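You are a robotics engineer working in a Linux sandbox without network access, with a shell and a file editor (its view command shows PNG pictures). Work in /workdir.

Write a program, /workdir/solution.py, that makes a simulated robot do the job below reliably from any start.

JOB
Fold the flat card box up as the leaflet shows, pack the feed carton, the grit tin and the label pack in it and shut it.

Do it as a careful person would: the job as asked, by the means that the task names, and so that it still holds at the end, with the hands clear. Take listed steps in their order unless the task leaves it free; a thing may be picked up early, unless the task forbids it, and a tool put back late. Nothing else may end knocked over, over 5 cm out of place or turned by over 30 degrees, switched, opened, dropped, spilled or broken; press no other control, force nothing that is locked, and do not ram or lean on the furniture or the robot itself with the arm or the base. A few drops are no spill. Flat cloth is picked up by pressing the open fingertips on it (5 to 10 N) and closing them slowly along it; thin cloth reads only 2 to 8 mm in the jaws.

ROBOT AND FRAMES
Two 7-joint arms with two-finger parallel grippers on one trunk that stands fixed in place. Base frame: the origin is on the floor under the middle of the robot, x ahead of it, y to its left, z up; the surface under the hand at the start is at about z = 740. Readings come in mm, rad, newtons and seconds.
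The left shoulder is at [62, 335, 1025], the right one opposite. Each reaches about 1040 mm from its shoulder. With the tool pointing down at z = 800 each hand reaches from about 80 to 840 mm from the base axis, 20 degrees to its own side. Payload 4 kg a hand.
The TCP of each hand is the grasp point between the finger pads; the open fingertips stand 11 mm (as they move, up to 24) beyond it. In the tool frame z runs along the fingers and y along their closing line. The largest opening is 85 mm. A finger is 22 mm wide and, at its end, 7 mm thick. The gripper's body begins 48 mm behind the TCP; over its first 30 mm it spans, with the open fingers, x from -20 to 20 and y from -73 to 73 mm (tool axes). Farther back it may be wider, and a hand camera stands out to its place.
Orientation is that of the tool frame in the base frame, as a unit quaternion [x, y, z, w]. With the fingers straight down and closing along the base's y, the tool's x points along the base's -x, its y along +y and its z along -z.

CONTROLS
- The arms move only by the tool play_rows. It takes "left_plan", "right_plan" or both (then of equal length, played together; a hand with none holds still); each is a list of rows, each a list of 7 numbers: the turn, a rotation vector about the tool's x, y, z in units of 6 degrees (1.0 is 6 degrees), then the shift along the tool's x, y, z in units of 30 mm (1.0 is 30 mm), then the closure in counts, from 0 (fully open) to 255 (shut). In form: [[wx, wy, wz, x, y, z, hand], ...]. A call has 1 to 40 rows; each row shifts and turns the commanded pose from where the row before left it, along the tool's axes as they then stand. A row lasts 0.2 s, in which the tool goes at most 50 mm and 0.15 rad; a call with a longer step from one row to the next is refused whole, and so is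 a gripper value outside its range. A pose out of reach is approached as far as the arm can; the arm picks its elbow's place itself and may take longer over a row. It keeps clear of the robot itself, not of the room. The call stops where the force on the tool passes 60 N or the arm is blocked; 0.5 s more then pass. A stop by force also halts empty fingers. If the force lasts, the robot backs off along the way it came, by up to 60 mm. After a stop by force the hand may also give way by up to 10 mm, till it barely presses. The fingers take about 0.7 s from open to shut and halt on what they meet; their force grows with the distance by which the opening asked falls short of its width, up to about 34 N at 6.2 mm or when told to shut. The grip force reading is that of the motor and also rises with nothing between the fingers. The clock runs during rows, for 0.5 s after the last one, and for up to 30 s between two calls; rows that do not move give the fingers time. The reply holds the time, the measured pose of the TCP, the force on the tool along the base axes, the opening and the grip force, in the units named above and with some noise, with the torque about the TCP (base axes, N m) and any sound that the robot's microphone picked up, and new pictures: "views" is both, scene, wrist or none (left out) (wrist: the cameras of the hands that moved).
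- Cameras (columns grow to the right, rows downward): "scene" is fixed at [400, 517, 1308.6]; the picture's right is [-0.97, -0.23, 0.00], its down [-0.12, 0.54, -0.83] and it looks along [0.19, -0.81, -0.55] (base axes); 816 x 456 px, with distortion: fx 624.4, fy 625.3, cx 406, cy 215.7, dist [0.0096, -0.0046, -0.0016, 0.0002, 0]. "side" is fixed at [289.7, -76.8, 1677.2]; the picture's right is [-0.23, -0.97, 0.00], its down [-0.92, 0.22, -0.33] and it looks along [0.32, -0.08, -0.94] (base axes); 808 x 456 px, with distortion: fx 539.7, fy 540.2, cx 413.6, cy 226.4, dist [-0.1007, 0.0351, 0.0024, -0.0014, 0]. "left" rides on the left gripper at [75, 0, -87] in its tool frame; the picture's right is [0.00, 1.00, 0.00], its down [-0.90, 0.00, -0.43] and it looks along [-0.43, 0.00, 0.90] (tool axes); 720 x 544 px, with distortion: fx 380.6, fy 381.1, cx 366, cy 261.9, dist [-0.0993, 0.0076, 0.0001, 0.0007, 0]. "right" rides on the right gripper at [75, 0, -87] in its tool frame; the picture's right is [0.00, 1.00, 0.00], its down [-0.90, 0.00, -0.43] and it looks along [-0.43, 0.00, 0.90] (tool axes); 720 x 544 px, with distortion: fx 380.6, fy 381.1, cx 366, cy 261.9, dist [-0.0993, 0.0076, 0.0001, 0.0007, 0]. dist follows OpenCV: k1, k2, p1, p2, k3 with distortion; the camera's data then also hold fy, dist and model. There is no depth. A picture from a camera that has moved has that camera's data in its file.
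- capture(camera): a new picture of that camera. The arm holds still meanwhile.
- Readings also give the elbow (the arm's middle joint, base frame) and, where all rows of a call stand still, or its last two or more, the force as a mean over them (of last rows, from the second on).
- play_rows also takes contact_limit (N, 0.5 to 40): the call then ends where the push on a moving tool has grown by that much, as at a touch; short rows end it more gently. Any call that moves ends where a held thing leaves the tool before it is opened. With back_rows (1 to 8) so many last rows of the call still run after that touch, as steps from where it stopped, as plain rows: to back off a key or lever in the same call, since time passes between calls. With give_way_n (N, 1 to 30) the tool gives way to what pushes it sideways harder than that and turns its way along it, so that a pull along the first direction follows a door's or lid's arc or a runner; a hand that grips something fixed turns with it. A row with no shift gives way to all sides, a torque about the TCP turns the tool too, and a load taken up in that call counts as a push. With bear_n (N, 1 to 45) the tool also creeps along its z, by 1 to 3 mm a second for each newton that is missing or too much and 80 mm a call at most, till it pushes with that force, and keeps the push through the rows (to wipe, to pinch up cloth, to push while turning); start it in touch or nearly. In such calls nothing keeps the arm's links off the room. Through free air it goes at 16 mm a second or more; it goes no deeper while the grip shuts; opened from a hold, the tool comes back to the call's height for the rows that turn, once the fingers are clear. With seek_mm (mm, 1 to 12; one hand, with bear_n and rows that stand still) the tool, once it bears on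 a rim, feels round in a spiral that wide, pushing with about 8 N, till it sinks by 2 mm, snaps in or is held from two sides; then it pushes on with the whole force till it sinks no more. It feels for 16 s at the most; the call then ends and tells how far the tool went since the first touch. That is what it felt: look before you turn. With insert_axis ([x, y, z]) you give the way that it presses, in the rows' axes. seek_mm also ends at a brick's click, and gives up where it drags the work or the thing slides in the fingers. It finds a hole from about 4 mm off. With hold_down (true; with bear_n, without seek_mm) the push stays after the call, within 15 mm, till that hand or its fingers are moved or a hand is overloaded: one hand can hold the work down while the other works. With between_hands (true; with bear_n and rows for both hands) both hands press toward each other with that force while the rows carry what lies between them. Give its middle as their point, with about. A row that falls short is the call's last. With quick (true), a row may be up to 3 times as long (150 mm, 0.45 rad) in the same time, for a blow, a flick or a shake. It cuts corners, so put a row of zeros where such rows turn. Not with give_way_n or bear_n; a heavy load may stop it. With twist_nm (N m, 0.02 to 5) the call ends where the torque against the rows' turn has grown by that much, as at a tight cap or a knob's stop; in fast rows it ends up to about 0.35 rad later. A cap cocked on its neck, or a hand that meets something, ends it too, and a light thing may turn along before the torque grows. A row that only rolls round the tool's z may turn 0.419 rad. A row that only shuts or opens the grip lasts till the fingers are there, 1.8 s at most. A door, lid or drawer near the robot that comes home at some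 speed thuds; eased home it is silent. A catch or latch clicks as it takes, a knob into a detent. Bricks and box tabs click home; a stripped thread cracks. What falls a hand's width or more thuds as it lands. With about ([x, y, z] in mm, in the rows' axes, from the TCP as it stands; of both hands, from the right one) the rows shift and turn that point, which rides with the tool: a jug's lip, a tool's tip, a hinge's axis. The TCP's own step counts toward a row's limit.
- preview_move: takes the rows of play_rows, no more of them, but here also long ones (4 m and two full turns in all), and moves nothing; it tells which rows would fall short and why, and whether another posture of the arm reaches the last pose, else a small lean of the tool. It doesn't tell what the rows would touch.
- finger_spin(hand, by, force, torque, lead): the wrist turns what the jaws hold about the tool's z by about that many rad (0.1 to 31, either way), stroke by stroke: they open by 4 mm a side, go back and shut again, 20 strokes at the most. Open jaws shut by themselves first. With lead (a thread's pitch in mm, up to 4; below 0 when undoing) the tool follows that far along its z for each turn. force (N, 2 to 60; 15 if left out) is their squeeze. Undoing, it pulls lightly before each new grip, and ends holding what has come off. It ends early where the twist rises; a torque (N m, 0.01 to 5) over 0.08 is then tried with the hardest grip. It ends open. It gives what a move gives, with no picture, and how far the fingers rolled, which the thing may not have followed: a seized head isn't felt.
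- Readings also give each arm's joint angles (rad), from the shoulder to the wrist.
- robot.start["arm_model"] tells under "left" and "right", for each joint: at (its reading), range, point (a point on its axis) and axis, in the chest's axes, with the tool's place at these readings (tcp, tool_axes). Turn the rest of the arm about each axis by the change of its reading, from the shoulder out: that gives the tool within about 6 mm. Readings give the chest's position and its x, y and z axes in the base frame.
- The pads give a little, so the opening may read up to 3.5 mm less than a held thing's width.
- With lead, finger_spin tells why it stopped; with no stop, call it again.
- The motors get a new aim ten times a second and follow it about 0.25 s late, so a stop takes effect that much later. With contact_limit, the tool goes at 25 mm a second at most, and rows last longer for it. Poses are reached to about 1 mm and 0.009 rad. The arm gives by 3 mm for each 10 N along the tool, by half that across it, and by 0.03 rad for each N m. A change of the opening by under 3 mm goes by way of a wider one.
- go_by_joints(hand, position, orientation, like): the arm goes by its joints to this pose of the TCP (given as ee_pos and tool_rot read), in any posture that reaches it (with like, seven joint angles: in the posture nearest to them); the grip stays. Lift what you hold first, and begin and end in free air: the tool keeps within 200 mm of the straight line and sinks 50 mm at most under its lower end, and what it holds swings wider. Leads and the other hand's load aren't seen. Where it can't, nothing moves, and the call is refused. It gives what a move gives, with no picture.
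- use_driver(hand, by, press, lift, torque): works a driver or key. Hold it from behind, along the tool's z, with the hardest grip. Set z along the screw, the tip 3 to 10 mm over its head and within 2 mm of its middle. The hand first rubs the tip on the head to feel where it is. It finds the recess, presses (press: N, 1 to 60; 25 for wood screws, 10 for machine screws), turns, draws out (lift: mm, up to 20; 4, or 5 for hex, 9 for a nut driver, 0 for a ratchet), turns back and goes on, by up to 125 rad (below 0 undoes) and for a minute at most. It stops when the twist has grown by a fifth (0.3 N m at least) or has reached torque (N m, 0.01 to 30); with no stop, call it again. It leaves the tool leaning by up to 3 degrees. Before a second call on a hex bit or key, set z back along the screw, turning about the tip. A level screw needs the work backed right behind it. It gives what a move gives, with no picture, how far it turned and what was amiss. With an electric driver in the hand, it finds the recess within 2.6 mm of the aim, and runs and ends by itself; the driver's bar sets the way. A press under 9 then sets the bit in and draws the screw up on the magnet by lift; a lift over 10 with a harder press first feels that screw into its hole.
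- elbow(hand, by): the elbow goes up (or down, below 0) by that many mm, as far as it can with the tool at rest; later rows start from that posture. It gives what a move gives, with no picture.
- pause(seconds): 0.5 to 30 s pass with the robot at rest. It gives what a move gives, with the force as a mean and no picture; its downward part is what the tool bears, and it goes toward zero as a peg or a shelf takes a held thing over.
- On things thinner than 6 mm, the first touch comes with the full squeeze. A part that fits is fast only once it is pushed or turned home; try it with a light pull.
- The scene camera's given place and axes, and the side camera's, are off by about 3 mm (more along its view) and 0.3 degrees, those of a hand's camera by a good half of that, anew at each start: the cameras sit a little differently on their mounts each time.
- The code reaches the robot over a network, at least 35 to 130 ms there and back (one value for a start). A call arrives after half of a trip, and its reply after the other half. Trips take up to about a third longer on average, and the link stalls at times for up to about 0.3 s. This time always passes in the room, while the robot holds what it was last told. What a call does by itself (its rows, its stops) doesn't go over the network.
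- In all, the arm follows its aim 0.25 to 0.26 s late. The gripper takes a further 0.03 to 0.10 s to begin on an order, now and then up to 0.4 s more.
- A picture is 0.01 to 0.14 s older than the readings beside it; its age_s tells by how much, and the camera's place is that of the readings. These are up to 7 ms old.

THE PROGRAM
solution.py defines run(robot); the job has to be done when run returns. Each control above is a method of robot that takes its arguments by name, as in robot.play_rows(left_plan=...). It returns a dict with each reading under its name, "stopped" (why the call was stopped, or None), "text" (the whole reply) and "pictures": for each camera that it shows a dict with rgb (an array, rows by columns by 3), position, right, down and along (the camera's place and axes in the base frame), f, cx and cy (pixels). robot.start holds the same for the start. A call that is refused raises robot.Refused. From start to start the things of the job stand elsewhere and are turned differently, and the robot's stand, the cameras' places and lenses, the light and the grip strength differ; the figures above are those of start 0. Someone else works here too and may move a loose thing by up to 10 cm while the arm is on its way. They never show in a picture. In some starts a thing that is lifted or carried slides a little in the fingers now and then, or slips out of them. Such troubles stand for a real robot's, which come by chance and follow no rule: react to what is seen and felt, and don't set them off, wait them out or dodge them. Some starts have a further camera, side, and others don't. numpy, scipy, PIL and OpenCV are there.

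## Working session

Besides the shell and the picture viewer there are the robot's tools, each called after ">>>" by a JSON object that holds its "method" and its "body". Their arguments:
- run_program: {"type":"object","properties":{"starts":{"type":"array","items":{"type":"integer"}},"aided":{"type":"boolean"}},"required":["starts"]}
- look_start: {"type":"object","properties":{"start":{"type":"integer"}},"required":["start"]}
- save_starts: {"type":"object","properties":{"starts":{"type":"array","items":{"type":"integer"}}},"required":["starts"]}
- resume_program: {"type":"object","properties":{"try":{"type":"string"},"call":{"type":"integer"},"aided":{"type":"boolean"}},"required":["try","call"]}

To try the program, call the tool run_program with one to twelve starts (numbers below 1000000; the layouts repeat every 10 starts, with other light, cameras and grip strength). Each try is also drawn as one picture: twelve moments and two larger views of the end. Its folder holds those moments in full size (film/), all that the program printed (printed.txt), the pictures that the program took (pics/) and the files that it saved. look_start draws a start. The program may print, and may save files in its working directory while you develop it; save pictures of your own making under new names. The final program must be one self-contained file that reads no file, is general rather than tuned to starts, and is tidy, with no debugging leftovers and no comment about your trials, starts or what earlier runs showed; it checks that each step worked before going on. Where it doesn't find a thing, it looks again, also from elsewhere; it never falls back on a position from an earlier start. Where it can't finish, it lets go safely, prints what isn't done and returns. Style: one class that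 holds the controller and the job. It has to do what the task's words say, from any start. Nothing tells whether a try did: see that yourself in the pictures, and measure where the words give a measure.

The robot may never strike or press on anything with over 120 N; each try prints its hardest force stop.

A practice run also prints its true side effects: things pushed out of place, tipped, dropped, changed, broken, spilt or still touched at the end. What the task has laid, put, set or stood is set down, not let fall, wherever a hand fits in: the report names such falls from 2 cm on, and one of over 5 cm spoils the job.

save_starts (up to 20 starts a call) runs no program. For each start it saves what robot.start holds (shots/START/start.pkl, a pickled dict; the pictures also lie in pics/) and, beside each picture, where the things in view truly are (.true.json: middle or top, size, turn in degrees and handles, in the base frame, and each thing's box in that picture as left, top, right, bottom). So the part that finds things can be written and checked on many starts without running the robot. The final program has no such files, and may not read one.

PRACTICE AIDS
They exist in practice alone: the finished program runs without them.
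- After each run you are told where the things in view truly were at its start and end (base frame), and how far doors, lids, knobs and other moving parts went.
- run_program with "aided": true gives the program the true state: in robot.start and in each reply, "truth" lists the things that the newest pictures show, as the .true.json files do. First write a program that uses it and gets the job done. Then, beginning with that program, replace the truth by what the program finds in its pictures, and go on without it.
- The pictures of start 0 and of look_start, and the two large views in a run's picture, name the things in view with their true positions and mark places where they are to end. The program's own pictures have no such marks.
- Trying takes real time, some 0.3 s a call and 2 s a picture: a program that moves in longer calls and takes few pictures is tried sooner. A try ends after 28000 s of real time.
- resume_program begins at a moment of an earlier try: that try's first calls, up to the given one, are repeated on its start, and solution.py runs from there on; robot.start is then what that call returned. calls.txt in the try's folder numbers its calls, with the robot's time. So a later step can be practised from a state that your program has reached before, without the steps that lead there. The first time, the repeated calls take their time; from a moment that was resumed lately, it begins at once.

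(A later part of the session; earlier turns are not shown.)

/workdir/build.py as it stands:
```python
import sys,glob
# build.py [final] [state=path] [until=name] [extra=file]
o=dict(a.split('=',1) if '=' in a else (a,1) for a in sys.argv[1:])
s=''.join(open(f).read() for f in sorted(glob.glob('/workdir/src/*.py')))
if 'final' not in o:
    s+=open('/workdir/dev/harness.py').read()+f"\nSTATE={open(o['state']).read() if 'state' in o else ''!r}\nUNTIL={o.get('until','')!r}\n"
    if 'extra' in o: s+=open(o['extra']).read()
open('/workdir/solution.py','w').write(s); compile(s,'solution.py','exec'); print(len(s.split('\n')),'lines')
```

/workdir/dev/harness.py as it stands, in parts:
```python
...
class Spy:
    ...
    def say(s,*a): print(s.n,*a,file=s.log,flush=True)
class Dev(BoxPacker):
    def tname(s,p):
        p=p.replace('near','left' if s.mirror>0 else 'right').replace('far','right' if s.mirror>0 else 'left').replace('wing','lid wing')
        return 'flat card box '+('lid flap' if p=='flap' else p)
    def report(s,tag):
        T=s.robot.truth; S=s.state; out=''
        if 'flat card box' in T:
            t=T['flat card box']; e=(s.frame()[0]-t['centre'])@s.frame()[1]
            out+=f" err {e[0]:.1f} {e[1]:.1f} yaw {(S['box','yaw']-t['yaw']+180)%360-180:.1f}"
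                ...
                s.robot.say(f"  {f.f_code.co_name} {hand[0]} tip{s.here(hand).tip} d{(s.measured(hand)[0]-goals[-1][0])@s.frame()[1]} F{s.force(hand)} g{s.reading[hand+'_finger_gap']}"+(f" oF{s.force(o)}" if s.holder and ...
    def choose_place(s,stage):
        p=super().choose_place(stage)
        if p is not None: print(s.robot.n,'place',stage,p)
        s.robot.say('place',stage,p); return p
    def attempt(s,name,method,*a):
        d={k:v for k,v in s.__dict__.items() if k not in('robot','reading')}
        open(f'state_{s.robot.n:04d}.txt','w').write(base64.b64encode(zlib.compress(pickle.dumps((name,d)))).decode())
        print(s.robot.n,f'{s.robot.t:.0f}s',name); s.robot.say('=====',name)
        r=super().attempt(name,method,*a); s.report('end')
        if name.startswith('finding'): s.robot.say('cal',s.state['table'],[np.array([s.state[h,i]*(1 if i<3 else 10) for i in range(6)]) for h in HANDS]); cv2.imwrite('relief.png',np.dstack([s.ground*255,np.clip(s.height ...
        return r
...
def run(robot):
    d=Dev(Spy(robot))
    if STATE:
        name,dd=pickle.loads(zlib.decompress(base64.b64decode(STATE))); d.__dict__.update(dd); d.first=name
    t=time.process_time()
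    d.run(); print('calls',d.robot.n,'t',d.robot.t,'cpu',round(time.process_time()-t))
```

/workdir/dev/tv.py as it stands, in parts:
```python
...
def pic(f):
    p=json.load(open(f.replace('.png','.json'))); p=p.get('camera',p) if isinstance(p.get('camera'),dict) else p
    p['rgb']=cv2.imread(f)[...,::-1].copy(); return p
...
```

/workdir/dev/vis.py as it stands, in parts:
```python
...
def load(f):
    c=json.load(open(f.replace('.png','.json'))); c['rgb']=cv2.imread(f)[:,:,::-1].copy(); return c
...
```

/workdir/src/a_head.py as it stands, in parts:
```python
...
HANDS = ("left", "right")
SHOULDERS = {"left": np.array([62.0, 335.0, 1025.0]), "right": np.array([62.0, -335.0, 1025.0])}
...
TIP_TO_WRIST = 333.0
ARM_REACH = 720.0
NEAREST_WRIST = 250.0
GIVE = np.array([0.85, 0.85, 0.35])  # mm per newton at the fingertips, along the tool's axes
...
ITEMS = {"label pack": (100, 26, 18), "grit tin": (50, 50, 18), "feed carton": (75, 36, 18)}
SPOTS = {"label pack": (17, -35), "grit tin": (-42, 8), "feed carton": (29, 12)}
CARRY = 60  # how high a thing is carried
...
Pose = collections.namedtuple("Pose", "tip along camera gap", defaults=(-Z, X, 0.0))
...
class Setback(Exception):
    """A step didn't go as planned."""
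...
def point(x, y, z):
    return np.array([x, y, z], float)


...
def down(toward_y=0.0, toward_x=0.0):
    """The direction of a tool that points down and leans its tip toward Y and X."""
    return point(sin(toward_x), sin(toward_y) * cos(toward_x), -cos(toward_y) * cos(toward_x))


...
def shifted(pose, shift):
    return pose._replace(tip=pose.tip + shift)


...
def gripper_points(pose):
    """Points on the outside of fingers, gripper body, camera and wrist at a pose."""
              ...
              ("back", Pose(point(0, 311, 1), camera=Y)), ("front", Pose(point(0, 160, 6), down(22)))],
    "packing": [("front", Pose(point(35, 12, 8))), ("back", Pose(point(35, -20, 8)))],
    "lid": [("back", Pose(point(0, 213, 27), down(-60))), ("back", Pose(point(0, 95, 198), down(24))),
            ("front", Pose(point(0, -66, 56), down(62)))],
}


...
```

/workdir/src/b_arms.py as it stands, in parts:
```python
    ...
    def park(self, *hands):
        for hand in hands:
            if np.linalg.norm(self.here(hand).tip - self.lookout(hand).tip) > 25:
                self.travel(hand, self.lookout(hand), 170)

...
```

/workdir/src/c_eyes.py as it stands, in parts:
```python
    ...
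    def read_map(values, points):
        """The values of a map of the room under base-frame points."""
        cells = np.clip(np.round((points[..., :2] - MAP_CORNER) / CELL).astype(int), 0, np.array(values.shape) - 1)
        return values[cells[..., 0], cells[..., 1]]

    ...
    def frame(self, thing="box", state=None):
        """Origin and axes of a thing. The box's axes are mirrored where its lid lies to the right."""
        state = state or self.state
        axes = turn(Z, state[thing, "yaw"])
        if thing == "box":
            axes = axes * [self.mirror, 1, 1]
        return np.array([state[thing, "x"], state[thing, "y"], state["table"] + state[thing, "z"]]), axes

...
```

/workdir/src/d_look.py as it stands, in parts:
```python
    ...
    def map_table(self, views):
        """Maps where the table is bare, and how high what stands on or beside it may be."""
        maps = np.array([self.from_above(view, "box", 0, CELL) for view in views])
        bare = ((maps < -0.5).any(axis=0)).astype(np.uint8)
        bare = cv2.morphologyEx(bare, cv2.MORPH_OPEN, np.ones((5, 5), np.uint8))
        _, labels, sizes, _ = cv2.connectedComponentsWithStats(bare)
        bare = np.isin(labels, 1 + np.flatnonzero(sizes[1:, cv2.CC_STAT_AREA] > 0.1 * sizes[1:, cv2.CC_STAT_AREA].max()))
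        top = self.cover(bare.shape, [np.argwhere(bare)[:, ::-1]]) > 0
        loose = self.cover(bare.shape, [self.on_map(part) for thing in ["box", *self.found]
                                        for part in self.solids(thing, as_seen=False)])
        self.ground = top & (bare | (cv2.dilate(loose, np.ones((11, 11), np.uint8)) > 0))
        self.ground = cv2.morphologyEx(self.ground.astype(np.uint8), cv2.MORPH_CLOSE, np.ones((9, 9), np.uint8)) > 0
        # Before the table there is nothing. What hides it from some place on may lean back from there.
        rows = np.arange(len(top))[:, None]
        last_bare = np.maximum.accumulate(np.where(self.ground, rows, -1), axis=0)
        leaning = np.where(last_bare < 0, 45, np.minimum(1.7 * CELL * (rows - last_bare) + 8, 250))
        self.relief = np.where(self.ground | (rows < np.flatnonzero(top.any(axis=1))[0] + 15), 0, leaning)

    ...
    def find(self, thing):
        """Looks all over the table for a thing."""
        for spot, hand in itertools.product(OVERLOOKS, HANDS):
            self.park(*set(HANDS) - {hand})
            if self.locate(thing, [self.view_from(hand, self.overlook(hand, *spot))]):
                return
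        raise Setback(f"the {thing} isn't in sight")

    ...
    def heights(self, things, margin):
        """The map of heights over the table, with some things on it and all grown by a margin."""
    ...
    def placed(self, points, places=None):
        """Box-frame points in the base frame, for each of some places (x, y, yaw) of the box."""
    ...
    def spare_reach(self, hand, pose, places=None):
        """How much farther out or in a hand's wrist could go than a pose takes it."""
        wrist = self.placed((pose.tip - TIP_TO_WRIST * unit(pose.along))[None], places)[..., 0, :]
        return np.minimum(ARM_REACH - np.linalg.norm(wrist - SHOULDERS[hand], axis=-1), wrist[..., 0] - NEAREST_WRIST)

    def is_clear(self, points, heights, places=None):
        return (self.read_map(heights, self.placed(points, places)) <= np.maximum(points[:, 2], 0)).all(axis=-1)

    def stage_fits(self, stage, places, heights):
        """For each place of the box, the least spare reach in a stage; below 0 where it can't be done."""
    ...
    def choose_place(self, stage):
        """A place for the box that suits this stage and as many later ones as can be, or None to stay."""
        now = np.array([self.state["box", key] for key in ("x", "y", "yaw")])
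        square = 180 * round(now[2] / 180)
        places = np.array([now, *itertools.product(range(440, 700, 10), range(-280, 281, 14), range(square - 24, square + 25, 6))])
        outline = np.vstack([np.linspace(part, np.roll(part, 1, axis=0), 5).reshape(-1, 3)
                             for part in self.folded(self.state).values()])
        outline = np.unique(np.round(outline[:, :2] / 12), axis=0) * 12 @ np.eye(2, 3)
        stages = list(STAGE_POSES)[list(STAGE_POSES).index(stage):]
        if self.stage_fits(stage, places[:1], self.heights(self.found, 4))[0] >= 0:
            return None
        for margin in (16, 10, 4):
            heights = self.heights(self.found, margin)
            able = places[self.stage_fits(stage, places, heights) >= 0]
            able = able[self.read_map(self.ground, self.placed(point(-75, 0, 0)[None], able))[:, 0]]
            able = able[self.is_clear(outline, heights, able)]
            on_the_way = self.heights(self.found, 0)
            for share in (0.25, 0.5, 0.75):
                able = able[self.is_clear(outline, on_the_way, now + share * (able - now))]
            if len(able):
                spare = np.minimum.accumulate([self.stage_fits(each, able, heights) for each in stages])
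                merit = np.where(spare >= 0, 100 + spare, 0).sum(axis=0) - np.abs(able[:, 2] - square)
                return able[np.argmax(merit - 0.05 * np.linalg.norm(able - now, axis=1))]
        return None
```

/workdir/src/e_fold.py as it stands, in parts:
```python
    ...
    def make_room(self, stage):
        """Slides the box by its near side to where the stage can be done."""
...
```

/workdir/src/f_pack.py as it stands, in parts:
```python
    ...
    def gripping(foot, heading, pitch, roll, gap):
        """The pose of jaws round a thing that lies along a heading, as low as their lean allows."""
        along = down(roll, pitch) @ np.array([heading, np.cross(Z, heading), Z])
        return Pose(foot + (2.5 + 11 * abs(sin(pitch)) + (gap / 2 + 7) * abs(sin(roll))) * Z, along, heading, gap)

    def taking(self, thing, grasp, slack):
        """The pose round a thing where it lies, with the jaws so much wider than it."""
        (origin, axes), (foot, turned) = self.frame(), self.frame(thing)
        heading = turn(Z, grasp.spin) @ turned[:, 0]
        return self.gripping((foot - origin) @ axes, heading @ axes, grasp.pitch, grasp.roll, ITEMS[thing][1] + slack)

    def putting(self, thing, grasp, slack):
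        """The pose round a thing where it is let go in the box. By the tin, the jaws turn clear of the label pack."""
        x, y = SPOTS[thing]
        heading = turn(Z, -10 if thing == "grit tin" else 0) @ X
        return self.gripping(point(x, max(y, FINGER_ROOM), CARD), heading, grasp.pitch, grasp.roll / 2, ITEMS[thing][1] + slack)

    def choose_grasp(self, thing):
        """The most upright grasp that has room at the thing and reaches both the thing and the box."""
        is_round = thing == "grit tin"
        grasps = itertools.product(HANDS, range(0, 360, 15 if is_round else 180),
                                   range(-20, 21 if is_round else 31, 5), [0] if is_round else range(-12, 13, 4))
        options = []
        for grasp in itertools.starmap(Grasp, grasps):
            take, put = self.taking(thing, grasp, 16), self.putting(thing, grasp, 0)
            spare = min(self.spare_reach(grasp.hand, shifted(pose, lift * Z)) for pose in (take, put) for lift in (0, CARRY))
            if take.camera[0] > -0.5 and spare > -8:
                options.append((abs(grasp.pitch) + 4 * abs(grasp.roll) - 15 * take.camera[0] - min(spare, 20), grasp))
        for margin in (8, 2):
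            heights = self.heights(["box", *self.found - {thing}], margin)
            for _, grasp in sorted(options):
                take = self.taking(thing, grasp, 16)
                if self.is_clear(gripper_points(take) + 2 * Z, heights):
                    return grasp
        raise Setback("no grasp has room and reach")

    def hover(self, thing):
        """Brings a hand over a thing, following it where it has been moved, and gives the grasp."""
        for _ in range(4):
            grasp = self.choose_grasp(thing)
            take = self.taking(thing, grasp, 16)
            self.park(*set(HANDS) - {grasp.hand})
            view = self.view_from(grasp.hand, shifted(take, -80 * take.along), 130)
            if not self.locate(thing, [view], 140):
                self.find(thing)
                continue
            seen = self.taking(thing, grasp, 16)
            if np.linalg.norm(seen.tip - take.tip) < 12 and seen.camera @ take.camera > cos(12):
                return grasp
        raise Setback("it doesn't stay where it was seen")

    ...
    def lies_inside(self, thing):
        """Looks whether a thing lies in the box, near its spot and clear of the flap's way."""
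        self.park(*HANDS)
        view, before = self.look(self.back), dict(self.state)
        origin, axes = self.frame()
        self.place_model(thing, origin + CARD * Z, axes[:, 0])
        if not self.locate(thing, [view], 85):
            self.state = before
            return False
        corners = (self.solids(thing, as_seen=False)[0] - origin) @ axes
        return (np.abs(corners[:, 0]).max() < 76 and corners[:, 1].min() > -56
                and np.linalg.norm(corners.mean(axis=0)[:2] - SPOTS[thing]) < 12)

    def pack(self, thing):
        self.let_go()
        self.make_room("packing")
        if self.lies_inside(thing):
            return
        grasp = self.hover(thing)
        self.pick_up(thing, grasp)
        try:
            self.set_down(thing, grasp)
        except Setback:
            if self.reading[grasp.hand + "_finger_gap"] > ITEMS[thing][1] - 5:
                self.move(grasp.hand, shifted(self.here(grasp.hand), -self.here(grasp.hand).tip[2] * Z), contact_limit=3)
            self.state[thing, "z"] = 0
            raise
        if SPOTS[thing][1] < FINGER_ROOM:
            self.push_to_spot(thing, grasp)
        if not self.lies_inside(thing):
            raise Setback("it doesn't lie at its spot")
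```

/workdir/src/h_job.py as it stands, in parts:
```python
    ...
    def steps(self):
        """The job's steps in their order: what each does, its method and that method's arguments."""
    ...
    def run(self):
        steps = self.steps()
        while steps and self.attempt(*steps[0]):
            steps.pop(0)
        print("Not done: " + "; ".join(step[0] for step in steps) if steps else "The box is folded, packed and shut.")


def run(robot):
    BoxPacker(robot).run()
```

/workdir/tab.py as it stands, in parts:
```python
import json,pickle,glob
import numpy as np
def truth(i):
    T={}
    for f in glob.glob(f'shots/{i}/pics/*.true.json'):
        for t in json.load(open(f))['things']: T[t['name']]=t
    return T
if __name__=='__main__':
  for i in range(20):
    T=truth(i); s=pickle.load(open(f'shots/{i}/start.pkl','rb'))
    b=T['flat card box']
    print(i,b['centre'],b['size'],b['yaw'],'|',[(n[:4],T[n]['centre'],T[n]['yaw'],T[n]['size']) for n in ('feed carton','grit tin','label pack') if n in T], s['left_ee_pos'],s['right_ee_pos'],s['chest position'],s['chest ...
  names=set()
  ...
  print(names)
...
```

```bash
cd /workdir; cat > dev/mock.py <<'E'
exec(open('dev/tv.py').read())
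import sys
class Refused(Exception): pass
class Fake:
    Refused=Refused
    def __init__(s,i):
        s.start=pickle.load(open(f'shots/{i}/start.pkl','rb')); s.r={k:v for k,v in s.start.items() if k!='pictures'}; s.r.update(text='',stopped=None); s.i=i; s.t=0; s.n=0; s.low={}
        s.p={h:(np.array(s.r[h+'_ee_pos'],float),Rotation.from_quat(s.r[h+'_tool_rot']).as_matrix()) for h in HANDS}
    def out(s):
        s.n+=1
        for h in HANDS: s.r[h+'_ee_pos']=s.p[h][0]; s.r[h+'_tool_rot']=Rotation.from_matrix(s.p[h][1]).as_quat()
        return dict(s.r)
    def go_by_joints(s,hand,position,orientation,like):
        s.p[hand]=np.array(position),Rotation.from_quat(orientation).as_matrix(); s.t+=4; return s.out()
    def pause(s,seconds): s.t+=seconds; return s.out()
    def play_rows(s,**k):
        for h in HANDS:
            for row in k.get(h+'_plan',[]):
                p,R_=s.p[h]; d=np.array(row[3:6])*30; w=np.radians(np.array(row[:3])*6)
                assert np.linalg.norm(d)<=50 and np.linalg.norm(w)<=0.15
                s.p[h]=p+R_@d,R_@cv2.Rodrigues(w)[0]; s.r[h+'_finger_gap']=85.5-row[6]*0.335+(7 if s.b.holding else 0); s.t+=0.2
                wr=s.p[h][0]-310*s.p[h][1][:,2]; dist=np.linalg.norm(wr-SHOULDERS[h]); a=s.low.get(h,(999,0)); s.low[h]=(min(a[0],dist),max(a[1],dist))
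        s.t+=0.6; return s.out()
    def capture(s,camera):
        s.n+=1; return {'pictures':{camera:pic([f for f in sorted(glob.glob(f'runs/049_start{s.i}/pics/00[6-9]_*.png')) if camera in f][0])}}
class M(BoxPacker):
    holding=False
    def calibrate(s,v): s.park(*HANDS)
    def view(s,h): return super().view(h) if s.ground is None else None
    def fit(s,*a,**k): return super().fit(*a,**k) if s.ground is None else 0
    def locate(s,t,v,within=None):
        if s.ground is None: return super().locate(t,v,within)
        return within!=85 or t in s.inside and (s.state.update({(t,'x'):s.placed(point(*SPOTS[t],0)[None])[0,0],(t,'y'):s.placed(point(*SPOTS[t],0)[None])[0,1]}) or True)
    def find_box(s,v,*c): return True
    def bear(s,*a): pass
    def force(s,h): return np.array([0,0,5.])+(14*sys._getframe(1).f_locals['out'] if sys._getframe(1).f_code.co_name=='lift_edge' else 0)
    def press_tabs(s,*a): super().press_tabs(*a); s.clicks=2
    def pick_up(s,t,g):
        s.holding=True; print('     ',t,g,s.taking(t,g,0).tip); super().pick_up(t,g); s.holding=False; s.inside.add(t)
    def choose_place(s,st):
        t=time.time(); p=super().choose_place(st)
        if p is not None or s.stage_fits(st,np.array([[s.state['box',k] for k in ('x','y','yaw')]]),s.heights(s.found,4))[0]<0: print('      place',st,p,round(time.time()-t,1))
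        return p
    def attempt(s,name,*a):
        s.robot.low={}; r=super().attempt(name,*a)
        w={h:np.round(v).tolist() for h,v in s.robot.low.items() if v[0]<275 or v[1]>722}
        if w: print('  ',name,w)
        return r
for i in map(int,sys.argv[1:]):
    r=Fake(i); b=M(r); r.b=b; b.inside=set(); print('layout',i); b.run(); print('   calls',r.n,'t',round(r.t))
E
python3 dev/mock.py 0 1 2 3 4 5 6 7 8 9 2>&1 | cut -c1-170
```

```text
layout 0
      place far side [ 510. -196.  384.] 0.1
   locking the front wall {'right': [235.0, 642.0]}
      place wings [ 440. -168.  342.] 0.1
   folding the far wing {'right': [248.0, 598.0]}
      label pack Grasp(hand='right', spin=0, pitch=0, roll=0) [292.9  -9.5   2.5]
   packing the label pack {'right': [248.0, 680.0]}
      place packing [ 470. -182.  378.] 0.2
      grit tin Grasp(hand='right', spin=15, pitch=0, roll=0) [248.3  -0.5   2.5]
   packing the grit tin {'right': [248.0, 705.0]}
      feed carton Grasp(hand='left', spin=0, pitch=0, roll=0) [239.7 167.    2.5]
      place lid [ 450. -182.  360.] 0.2
The box is folded, packed and shut.
   calls 211 t 553
layout 1
      place wings [520. -42.   0.] 0.1
      label pack Grasp(hand='right', spin=180, pitch=20, roll=0) [205.8  17.5   6.3]
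      place packing [ 510. -112.   -6.] 0.2
      grit tin Grasp(hand='left', spin=0, pitch=0, roll=0) [164.7 349.    2.5]
      feed carton Grasp(hand='right', spin=0, pitch=30, roll=0) [231.3 248.4   8. ]
The box is folded, packed and shut.
   calls 193 t 510
layout 2
      place far side [550. -70. 198.] 0.1
   folding the far side {'right': [454.0, 725.0]}
   folding the far wing {'right': [491.0, 727.0]}
Setback in packing the label pack: no grasp has room and reach
Setback in packing the label pack: no grasp has room and reach
Setback in packing the label pack: no grasp has room and reach
Setback in packing the label pack: no grasp has room and reach
Not done: packing the label pack; packing the grit tin; packing the feed carton; raising the lid; shutting the lid
   calls 145 t 409
layout 3
      place far side [ 530. -154.  198.] 0.2
Setback in packing the label pack: no grasp has room and reach
Setback in packing the label pack: no grasp has room and reach
Setback in packing the label pack: no grasp has room and reach
Setback in packing the label pack: no grasp has room and reach
   packing the label pack {'left': [418.0, 735.0]}
Not done: packing the label pack; packing the grit tin; packing the feed carton; raising the lid; shutting the lid
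   calls 145 t 412
layout 4
      place far side [540. -98.   6.] 0.2
   locking the front wall {'right': [262.0, 546.0]}
      label pack Grasp(hand='right', spin=0, pitch=0, roll=0) [ 111.4 -232.2    2.5]
      place packing None 0.2
      grit tin Grasp(hand='right', spin=15, pitch=15, roll=0) [248.2  35.6   5.3]
      place packing None 0.2
      feed carton Grasp(hand='left', spin=0, pitch=0, roll=0) [233.9 247.3   2.5]
   packing the feed carton {'left': [355.0, 725.0]}
The box is folded, packed and shut.
   calls 190 t 502
layout 5
      place front wall [530. -70. 354.] 0.1
      label pack Grasp(hand='right', spin=0, pitch=0, roll=0) [ 120.1 -177.9    2.5]
      place packing [570. -84. 372.] 0.2
      grit tin Grasp(hand='left', spin=15, pitch=10, roll=0) [202.  127.1   4.4]
      feed carton Grasp(hand='left', spin=0, pitch=0, roll=0) [214.3 238.2   2.5]
      place lid [560. -84. 360.] 0.2
The box is folded, packed and shut.
   calls 204 t 533
layout 6
      place far side [540.  56. 192.] 0.1
      label pack Grasp(hand='right', spin=0, pitch=0, roll=0) [129.  321.3   2.5]
      place packing [ 500. -168.  168.] 0.1
      grit tin Grasp(hand='right', spin=0, pitch=20, roll=0) [ 285.2 -161.6    6.3]
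      feed carton Grasp(hand='left', spin=0, pitch=5, roll=8) [ 211.8 -423.4    6.9]
The box is folded, packed and shut.
   calls 197 t 525
layout 7
      place far side [ 550. -112.  192.] 0.2
      label pack Grasp(hand='left', spin=0, pitch=0, roll=12) [ 284.7 -170.2    6.7]
      place packing [510. 140. 192.] 0.1
      grit tin Grasp(hand='right', spin=15, pitch=15, roll=0) [213.2 277.2   5.3]
      feed carton Grasp(hand='left', spin=0, pitch=0, roll=0) [185.2   0.2   2.5]
      place lid None 0.3
The box is folded, packed and shut.
   calls 201 t 530
layout 8
   folding the far side {'right': [365.0, 725.0]}
      label pack Grasp(hand='right', spin=0, pitch=15, roll=0) [198.3  48.6   5.3]
      place packing [ 440. -224.  162.] 0.1
      grit tin Grasp(hand='left', spin=315, pitch=10, roll=0) [ 209.7 -345.8    4.4]
   packing the grit tin {'right': [267.0, 539.0]}
      feed carton Grasp(hand='left', spin=0, pitch=5, roll=0) [ 169.  -415.5    3.5]
The box is folded, packed and shut.
   calls 194 t 516
layout 9
      place front wall [530. -14. 168.] 0.1
      label pack Grasp(hand='right', spin=0, pitch=0, roll=0) [202.7 125.5   2.5]
      place packing [ 440. -210.  168.] 0.1
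      grit tin Grasp(hand='right', spin=345, pitch=0, roll=0) [ 180.8 -214.4    2.5]
      feed carton Grasp(hand='left', spin=0, pitch=0, roll=0) [ 194.6 -323.1    2.5]
   packing the feed carton {'left': [416.0, 726.0]}
The box is folded, packed and shut.
   calls 197 t 522
```

```bash
cd /workdir; cat > /tmp/t.py <<'E'
import sys; a=sys.argv[1:]; sys.argv=sys.argv[:1]
exec(open('dev/mock.py').read())
ims=[]
for i in map(int,a):
    r=Fake(i); b=M(r); r.b=b; b.inside=set()
    for st in b.steps()[:12]: b.attempt(*st)
    thing='label pack'; H=b.heights(["box", *b.found - {thing}], 2)
    rows=[]
    for g in itertools.starmap(Grasp,itertools.product(HANDS,(0,180),range(-20,41,5),range(-20,21,4))):
        take,put=b.taking(thing,g,16),b.putting(thing,g,0)
        sp=[b.spare_reach(g.hand,shifted(p,l*Z)) for p in (take,put) for l in (0,CARRY)]
        P=gripper_points(take)+2*Z; bad=b.read_map(H,b.placed(P))>np.maximum(P[:,2],0)
        if min(sp)>-8 and take.camera[0]>-0.5: rows.append((abs(g.pitch)+4*abs(g.roll),g,np.round(sp),bad.sum(),b.placed(P)[bad][:1],b.read_map(H,b.placed(P))[bad][:1]))
    for x in sorted(rows,key=lambda x:x[0])[:8]: print(x)
    im=np.dstack([b.ground*100,np.clip(b.heights(['box',*b.found],0)*3,0,255),b.relief]).astype(np.uint8); ims.append(im[::-1,::-1])
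cv2.imwrite('/tmp/m.png',np.hstack(ims))
E
python3 /tmp/t.py 2 3 | cut -c1-220
```

```text
      place far side [550. -70. 198.] 0.1
   folding the far side {'right': [454.0, 725.0]}
   folding the far wing {'right': [491.0, 727.0]}
(79, Grasp(hand='left', spin=0, pitch=15, roll=-16), array([ 1., -5., 92., 85.]), np.int64(0), array([], shape=(0, 3), dtype=float64), array([], dtype=float32))
(79, Grasp(hand='left', spin=180, pitch=-15, roll=16), array([ 1., -5., 69., 62.]), np.int64(0), array([], shape=(0, 3), dtype=float64), array([], dtype=float32))
(84, Grasp(hand='left', spin=0, pitch=20, roll=-16), array([  6.,   1., 105.,  98.]), np.int64(0), array([], shape=(0, 3), dtype=float64), array([], dtype=float32))
(84, Grasp(hand='left', spin=180, pitch=-20, roll=16), array([ 6.,  1., 49., 43.]), np.int64(0), array([], shape=(0, 3), dtype=float64), array([], dtype=float32))
(85, Grasp(hand='left', spin=0, pitch=5, roll=-20), array([ 5., -1., 53., 46.]), np.int64(0), array([], shape=(0, 3), dtype=float64), array([], dtype=float32))
(85, Grasp(hand='left', spin=180, pitch=-5, roll=20), array([  5.,  -1., 115., 107.]), np.int64(0), array([], shape=(0, 3), dtype=float64), array([], dtype=float32))
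(89, Grasp(hand='left', spin=0, pitch=25, roll=-16), array([ 10.,   5., 117., 111.]), np.int64(0), array([], shape=(0, 3), dtype=float64), array([], dtype=float32))
(89, Grasp(hand='right', spin=180, pitch=25, roll=16), array([ -1.,  -5., 165., 165.]), np.int64(0), array([], shape=(0, 3), dtype=float64), array([], dtype=float32))
      place far side [ 530. -154.  198.] 0.2
(32, Grasp(hand='right', spin=0, pitch=0, roll=-8), array([  7.,  -0., 199., 189.]), np.int64(6), array([[ 825.3, -146.5,  752.3]]), array([18.2], dtype=float32))
(32, Grasp(hand='right', spin=180, pitch=0, roll=8), array([  7.,  -0., 195., 186.]), np.int64(6), array([[ 826.3, -168.5,  752.3]]), array([18.2], dtype=float32))
(37, Grasp(hand='right', spin=0, pitch=-5, roll=-8), array([ 12.,   5., 170., 161.]), np.int64(5), array([[ 825.2, -146.6,  754.2]]), array([18.2], dtype=float32))
(37, Grasp(hand='right', spin=0, pitch=5, roll=-8), array([  0.,  -7., 228., 218.]), np.int64(7), array([[ 825.4, -146.5,  752.3]]), array([18.2], dtype=float32))
(37, Grasp(hand='right', spin=180, pitch=-5, roll=8), array([  0.,  -7., 166., 157.]), np.int64(7), array([[ 826.1, -168.5,  754.2]]), array([18.2], dtype=float32))
(37, Grasp(hand='right', spin=180, pitch=5, roll=8), array([ 12.,   5., 224., 214.]), np.int64(5), array([[ 826.4, -168.4,  752.3]]), array([18.2], dtype=float32))
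(41, Grasp(hand='right', spin=180, pitch=25, roll=4), array([ -2.,  -7., 154., 154.]), np.int64(12), array([[ 826.7, -167.4,  748.4]]), array([18.2], dtype=float32))
(42, Grasp(hand='right', spin=0, pitch=-10, roll=-8), array([ 16.,   9., 142., 133.]), np.int64(5), array([[ 825. , -146.7,  756.1]]), array([18.2], dtype=float32))
```

View /tmp/m.png

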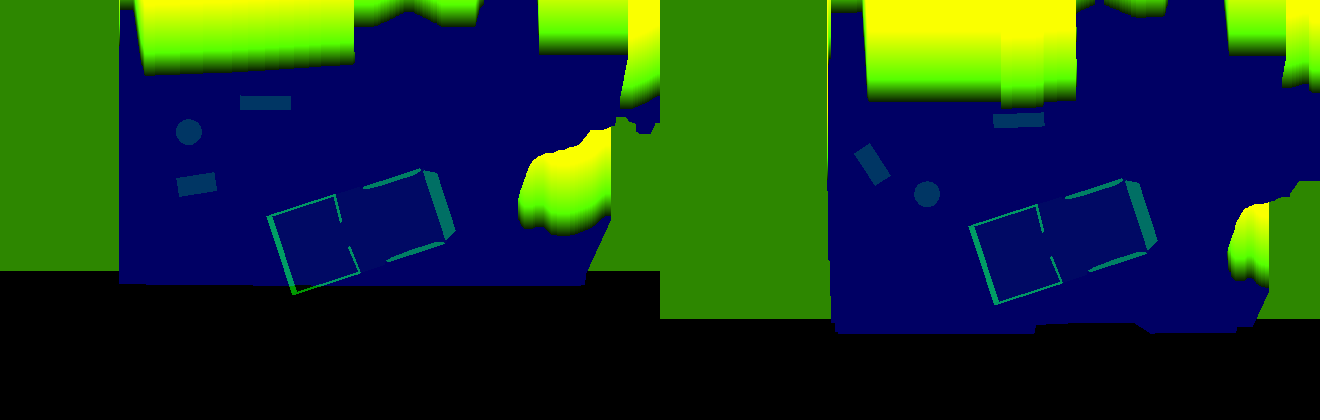

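```bash
cd /workdir; cat > dev/ed.py <<'E'
def sub(f,a,b,n=1):
    f='/workdir/'+(f if '/' in f else 'src/'+f); s=open(f).read(); assert s.count(a)==n,(f,a,s.count(a)); open(f,'w').write(s.replace(a,b))
def between(f,a,b,new):
    f='/workdir/'+(f if '/' in f else 'src/'+f); s=open(f).read(); i=s.index(a); j=s.index(b,i+1) if b else len(s); open(f,'w').write(s[:i]+new+s[j:])
E
python3 - <<'E'
exec(open('dev/ed.py').read())
sub('d_look.py','cv2.dilate(loose, np.ones((11, 11), np.uint8))','cv2.dilate(loose, np.ones((17, 17), np.uint8))')
sub('d_look.py','''        return np.minimum(ARM_REACH - np.linalg.norm(wrist - SHOULDERS[hand], axis=-1), wrist[..., 0] - NEAREST_WRIST)
''','''        stretch = np.linalg.norm(wrist - SHOULDERS[hand], axis=-1)
        return np.min([LONGEST_ARM - stretch, stretch - SHORTEST_ARM, wrist[..., 0] - NEAREST_WRIST], axis=0)
''')
sub('a_head.py','ARM_REACH = 720.0\n','SHORTEST_ARM, LONGEST_ARM = 265.0, 720.0  # from shoulder to wrist\n')
sub('a_head.py','''    "packing": [("front", Pose(point(35, 12, 8))), ("back", Pose(point(35, -20, 8)))],
''','')
sub('a_head.py','''            ("front", Pose(point(0, -66, 56), down(62)))],
''','''            ("front", Pose(point(0, -66, 56), down(62)))],
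    "packing": [("front", Pose(point(30, 12, 60))), ("back", Pose(point(20, -15, 60)))],
''')
sub('f_pack.py','(2.5 + 11 * abs','(1.5 + 11 * abs')
sub('f_pack.py','range(-12, 13, 4)','range(-20, 21, 4)')
sub('f_pack.py','''                options.append((abs(grasp.pitch) + 4 * abs(grasp.roll) - 15 * take.camera[0] - min(spare, 20), grasp))
''','''                across = abs(self.state[thing, "y"] - SHOULDERS[grasp.hand][1])
                awkward = abs(grasp.pitch) + 3 * abs(grasp.roll) - 15 * take.camera[0] + across / 20
                options.append((awkward - min(spare, 15), grasp))
''')
sub('f_pack.py','''        raise Setback("no grasp has room and reach")
''','''        return None
''')
sub('f_pack.py','''            grasp = self.choose_grasp(thing)
            take =''','''            grasp = self.choose_grasp(thing)
            if not grasp:
                self.make_room("packing")
                self.find(thing)
                continue
            take =''')
sub('f_pack.py','raise Setback("it doesn\'t stay where it was seen")','raise Setback("no hand gets round it")')
sub('f_pack.py','''        self.make_room("packing")
        if self.lies_inside''','''        if self.lies_inside''')
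sub('f_pack.py','''        corners = (self.solids''','''        self.found.discard(thing)
        corners = (self.solids''')
sub('dev/harness.py','''    def choose_place(s,stage):
        p=super().choose_place(stage)
        if p is not None: print(s.robot.n,'place',stage,p)
''','''                if f.f_code.co_name in PEEK and s.robot.truth: s.peek(f.f_code.co_name)
    def peek(s,who):
        old=s.robot.truth; s.robot.truth={}; s.robot.capture(camera='side' if 'side' in s.robot.start['pictures'] else 'scene'); T=s.robot.truth; s.robot.truth={**old,**T}; O,A=s.frame()
        out=''
        for p in (('front wall','wall top','inner wall') if 'wall' in who or who in('press_tabs','pinch_low') else ('back wall','lid','flap') if who in('raise_lid','swing_lid_over','tuck_flap','work') else ()):
            out+=f" {p[0]}={T.get(s.tname(p),{}).get('now')}"
        for n in ['flat card box']+([] if out else list(ITEMS)):
            if n in T: out+=f" {n[:2]}{(np.array(T[n]['centre'])-O)@A} y{(T[n]['yaw']-s.state['box','yaw']+90)%180-90:.0f} t{T[n].get('tilt')}"
        s.robot.say('        truth',out)
    def choose_grasp(s,thing):
        g=super().choose_grasp(thing); s.robot.say('grasp',g); return g
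    def set_down(s,thing,g):
        fit=s.fit
        def f(*a,**k):
            b=s.frame(thing)[0]; q=fit(*a,**k); s.robot.say('inhand',f'{q:.2f}',(s.frame(thing)[0]-b)@s.frame()[1]); return q
        s.fit=f
        try: super().set_down(thing,g)
        finally: del s.fit
    def choose_place(s,stage):
        p=super().choose_place(stage)
''')
sub('dev/harness.py','''print(s.robot.n,f'{s.robot.t:.0f}s',name); s.robot.say('=====',name)''','''s.robot.say('=====',name,f'{s.robot.t:.0f}s')''')
sub('dev/harness.py','class Dev(BoxPacker):',"PEEK=('fold_front_wall','pinch_low','press_tabs','raise_lid','swing_lid_over','tuck_flap','work','set_down','push_to_spot')\nclass Dev(BoxPacker):")
sub('dev/harness.py',"d.run(); print('calls',d.robot.n,'t',d.robot.t,'cpu',round(time.process_time()-t))","w=time.time(); d.run(); print('calls',d.robot.n,'t',d.robot.t,'cpu',round(time.process_time()-t),'wall',round(time.time()-w))")
E
python3 build.py; python3 dev/mock.py 0 1 2 3 4 5 6 7 8 9 2>&1 | cut -c1-170; sed -n '/def follow/,/def peek/p' dev/harness.py
```

```text
1341 lines
layout 0
      place far side [ 510. -280.  384.] 0.1
   locking the front wall {'right': [260.0, 675.0]}
      place back ears [ 440. -182.  348.] 0.1
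   folding the near back ear {'right': [267.0, 518.0]}
   folding the far wing {'right': [268.0, 449.0]}
      label pack Grasp(hand='right', spin=0, pitch=0, roll=0) [287.4 -26.4   1.5]
   packing the label pack {'right': [268.0, 680.0]}
      grit tin Grasp(hand='right', spin=345, pitch=0, roll=0) [244.7 129.9   1.5]
   packing the grit tin {'right': [268.0, 705.0]}
      feed carton Grasp(hand='left', spin=0, pitch=0, roll=0) [153.5 270.7   1.5]
   raising the lid {'right': [268.0, 369.0]}
   shutting the lid {'right': [268.0, 419.0]}
The box is folded, packed and shut.
   calls 197 t 521
layout 1
      place wings [520. -42.   0.] 0.1
      label pack Grasp(hand='right', spin=180, pitch=15, roll=0) [205.8  17.5   4.3]
      grit tin Grasp(hand='left', spin=0, pitch=0, roll=0) [190.3 259.9   1.5]
      feed carton Grasp(hand='left', spin=0, pitch=0, roll=-8) [246.  152.9   5. ]
The box is folded, packed and shut.
   calls 186 t 494
layout 2
      place far side [550. -70. 198.] 0.1
   folding the far side {'right': [454.0, 725.0]}
   folding the far wing {'right': [491.0, 727.0]}
      label pack Grasp(hand='left', spin=180, pitch=-15, roll=20) [299.4  -5.6  11.2]
   packing the label pack {'left': [378.0, 737.0]}
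      grit tin Grasp(hand='left', spin=0, pitch=5, roll=0) [ 291.3 -169.4    2.5]
      feed carton Grasp(hand='left', spin=180, pitch=0, roll=0) [ 186.7 -187.     1.5]
   shutting the lid {'right': [491.0, 724.0]}
The box is folded, packed and shut.
   calls 194 t 515
layout 3
      place far side [ 530. -154.  198.] 0.2
      label pack Grasp(hand='right', spin=180, pitch=0, roll=16) [253.5  87.3   7. ]
   packing the label pack {'left': [418.0, 735.0]}
      grit tin Grasp(hand='left', spin=15, pitch=0, roll=0) [ 169.8 -132.9    1.5]
      feed carton Grasp(hand='left', spin=0, pitch=0, roll=0) [ 260.  -218.5    1.5]
   packing the feed carton {'left': [418.0, 733.0]}
   shutting the lid {'right': [502.0, 742.0]}
The box is folded, packed and shut.
   calls 194 t 516
layout 4
      place far side [540. -84.   0.] 0.2
      label pack Grasp(hand='right', spin=0, pitch=0, roll=0) [ 135.1 -233.2    1.5]
      grit tin Grasp(hand='right', spin=15, pitch=15, roll=0) [243.1  47.4   4.3]
      feed carton Grasp(hand='left', spin=0, pitch=0, roll=0) [206.8 256.4   1.5]
   packing the feed carton {'left': [374.0, 725.0]}
The box is folded, packed and shut.
   calls 190 t 502
layout 5
      place front wall [530. -70. 354.] 0.1
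      label pack Grasp(hand='right', spin=0, pitch=0, roll=0) [ 120.1 -177.9    1.5]
      grit tin Grasp(hand='left', spin=345, pitch=5, roll=0) [194.1 173.5   2.5]
      feed carton Grasp(hand='left', spin=0, pitch=0, roll=0) [171.4 283.    1.5]
The box is folded, packed and shut.
   calls 190 t 502
layout 6
      place far side [540.  56. 192.] 0.1
      label pack Grasp(hand='right', spin=0, pitch=0, roll=0) [129.  321.3   1.5]
      grit tin Grasp(hand='right', spin=15, pitch=20, roll=0) [240.5 179.1   5.3]
      feed carton Grasp(hand='left', spin=0, pitch=0, roll=8) [280.  -89.9   5. ]
The box is folded, packed and shut.
   calls 190 t 503
layout 7
      place far side [ 550. -112.  192.] 0.2
      label pack Grasp(hand='left', spin=0, pitch=0, roll=12) [ 284.7 -170.2    5.7]
      grit tin Grasp(hand='right', spin=15, pitch=10, roll=0) [226.5  22.4   3.4]
      feed carton Grasp(hand='left', spin=0, pitch=0, roll=0) [ 198.5 -254.6    1.5]
The box is folded, packed and shut.
   calls 194 t 511
layout 8
   folding the far side {'right': [365.0, 725.0]}
      label pack Grasp(hand='right', spin=0, pitch=10, roll=0) [198.3  48.6   3.4]
      grit tin Grasp(hand='left', spin=315, pitch=10, roll=0) [203.8 -51.2   3.4]
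      feed carton Grasp(hand='left', spin=0, pitch=0, roll=0) [ 185.5 -129.8    1.5]
   packing the feed carton {'left': [379.0, 723.0]}
The box is folded, packed and shut.
   calls 187 t 494
layout 9
      place front wall [530. -14. 168.] 0.1
      label pack Grasp(hand='right', spin=0, pitch=0, roll=0) [202.7 125.5   1.5]
      grit tin Grasp(hand='right', spin=345, pitch=0, roll=0) [133.6  -3.9   1.5]
      feed carton Grasp(hand='left', spin=0, pitch=0, roll=0) [ 147.3 -112.7    1.5]
The box is folded, packed and shut.
   calls 190 t 499
    def follow(s,hand,goals,*a,**k):
        import sys
        f=sys._getframe(1)
        while f.f_code.co_name in ('move','follow','set_gap'): f=f.f_back
        try: return super().follow(hand,goals,*a,**k)
        finally:
            if goals:
                o=[h for h in HANDS if h!=hand][0]
                s.robot.say(f"  {f.f_code.co_name} {hand[0]} tip{s.here(hand).tip} d{(s.measured(hand)[0]-goals[-1][0])@s.frame()[1]} F{s.force(hand)} g{s.reading[hand+'_finger_gap']}"+(f" oF{s.force(o)}" if s.holder and s.holder[0]==o else ''))
                if f.f_code.co_name in PEEK and s.robot.truth: s.peek(f.f_code.co_name)
    def peek(s,who):
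```

```bash
cd /workdir; python3 - <<'E'
exec(open('dev/ed.py').read())
between('f_pack.py','                options.append((awkward','    def hover','''                options += [(awkward - min(spare, 15) - 3 * margin, margin, grasp) for margin in heights]
        for _, margin, grasp in sorted(options):
            if self.is_clear(gripper_points(self.taking(thing, grasp, 16)) + 2 * Z, heights[margin]):
                return grasp
        return None

''')
sub('f_pack.py','''        options = []
''','''        options, heights = [], {margin: self.heights(["box", *self.found - {thing}], margin) for margin in (2, 8)}
''')
E
python3 build.py; python3 dev/mock.py 2 3 2>&1 | cut -c1-170
```

```text
1338 lines
layout 2
      place far side [550. -70. 198.] 0.1
   folding the far side {'right': [454.0, 725.0]}
   folding the far wing {'right': [491.0, 727.0]}
      label pack Grasp(hand='left', spin=180, pitch=-15, roll=20) [299.4  -5.6  11.2]
   packing the label pack {'left': [378.0, 737.0]}
      grit tin Grasp(hand='left', spin=0, pitch=5, roll=0) [ 291.3 -169.4    2.5]
      feed carton Grasp(hand='left', spin=180, pitch=0, roll=0) [ 186.7 -187.     1.5]
   shutting the lid {'right': [491.0, 724.0]}
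The box is folded, packed and shut.
   calls 194 t 515
layout 3
      place far side [ 530. -154.  198.] 0.1
      label pack Grasp(hand='right', spin=180, pitch=0, roll=16) [253.5  87.3   7. ]
   packing the label pack {'left': [418.0, 735.0]}
      grit tin Grasp(hand='left', spin=15, pitch=0, roll=0) [ 169.8 -132.9    1.5]
      feed carton Grasp(hand='left', spin=0, pitch=0, roll=0) [ 260.  -218.5    1.5]
   packing the feed carton {'left': [418.0, 733.0]}
   shutting the lid {'right': [502.0, 742.0]}
The box is folded, packed and shut.
   calls 194 t 516
```

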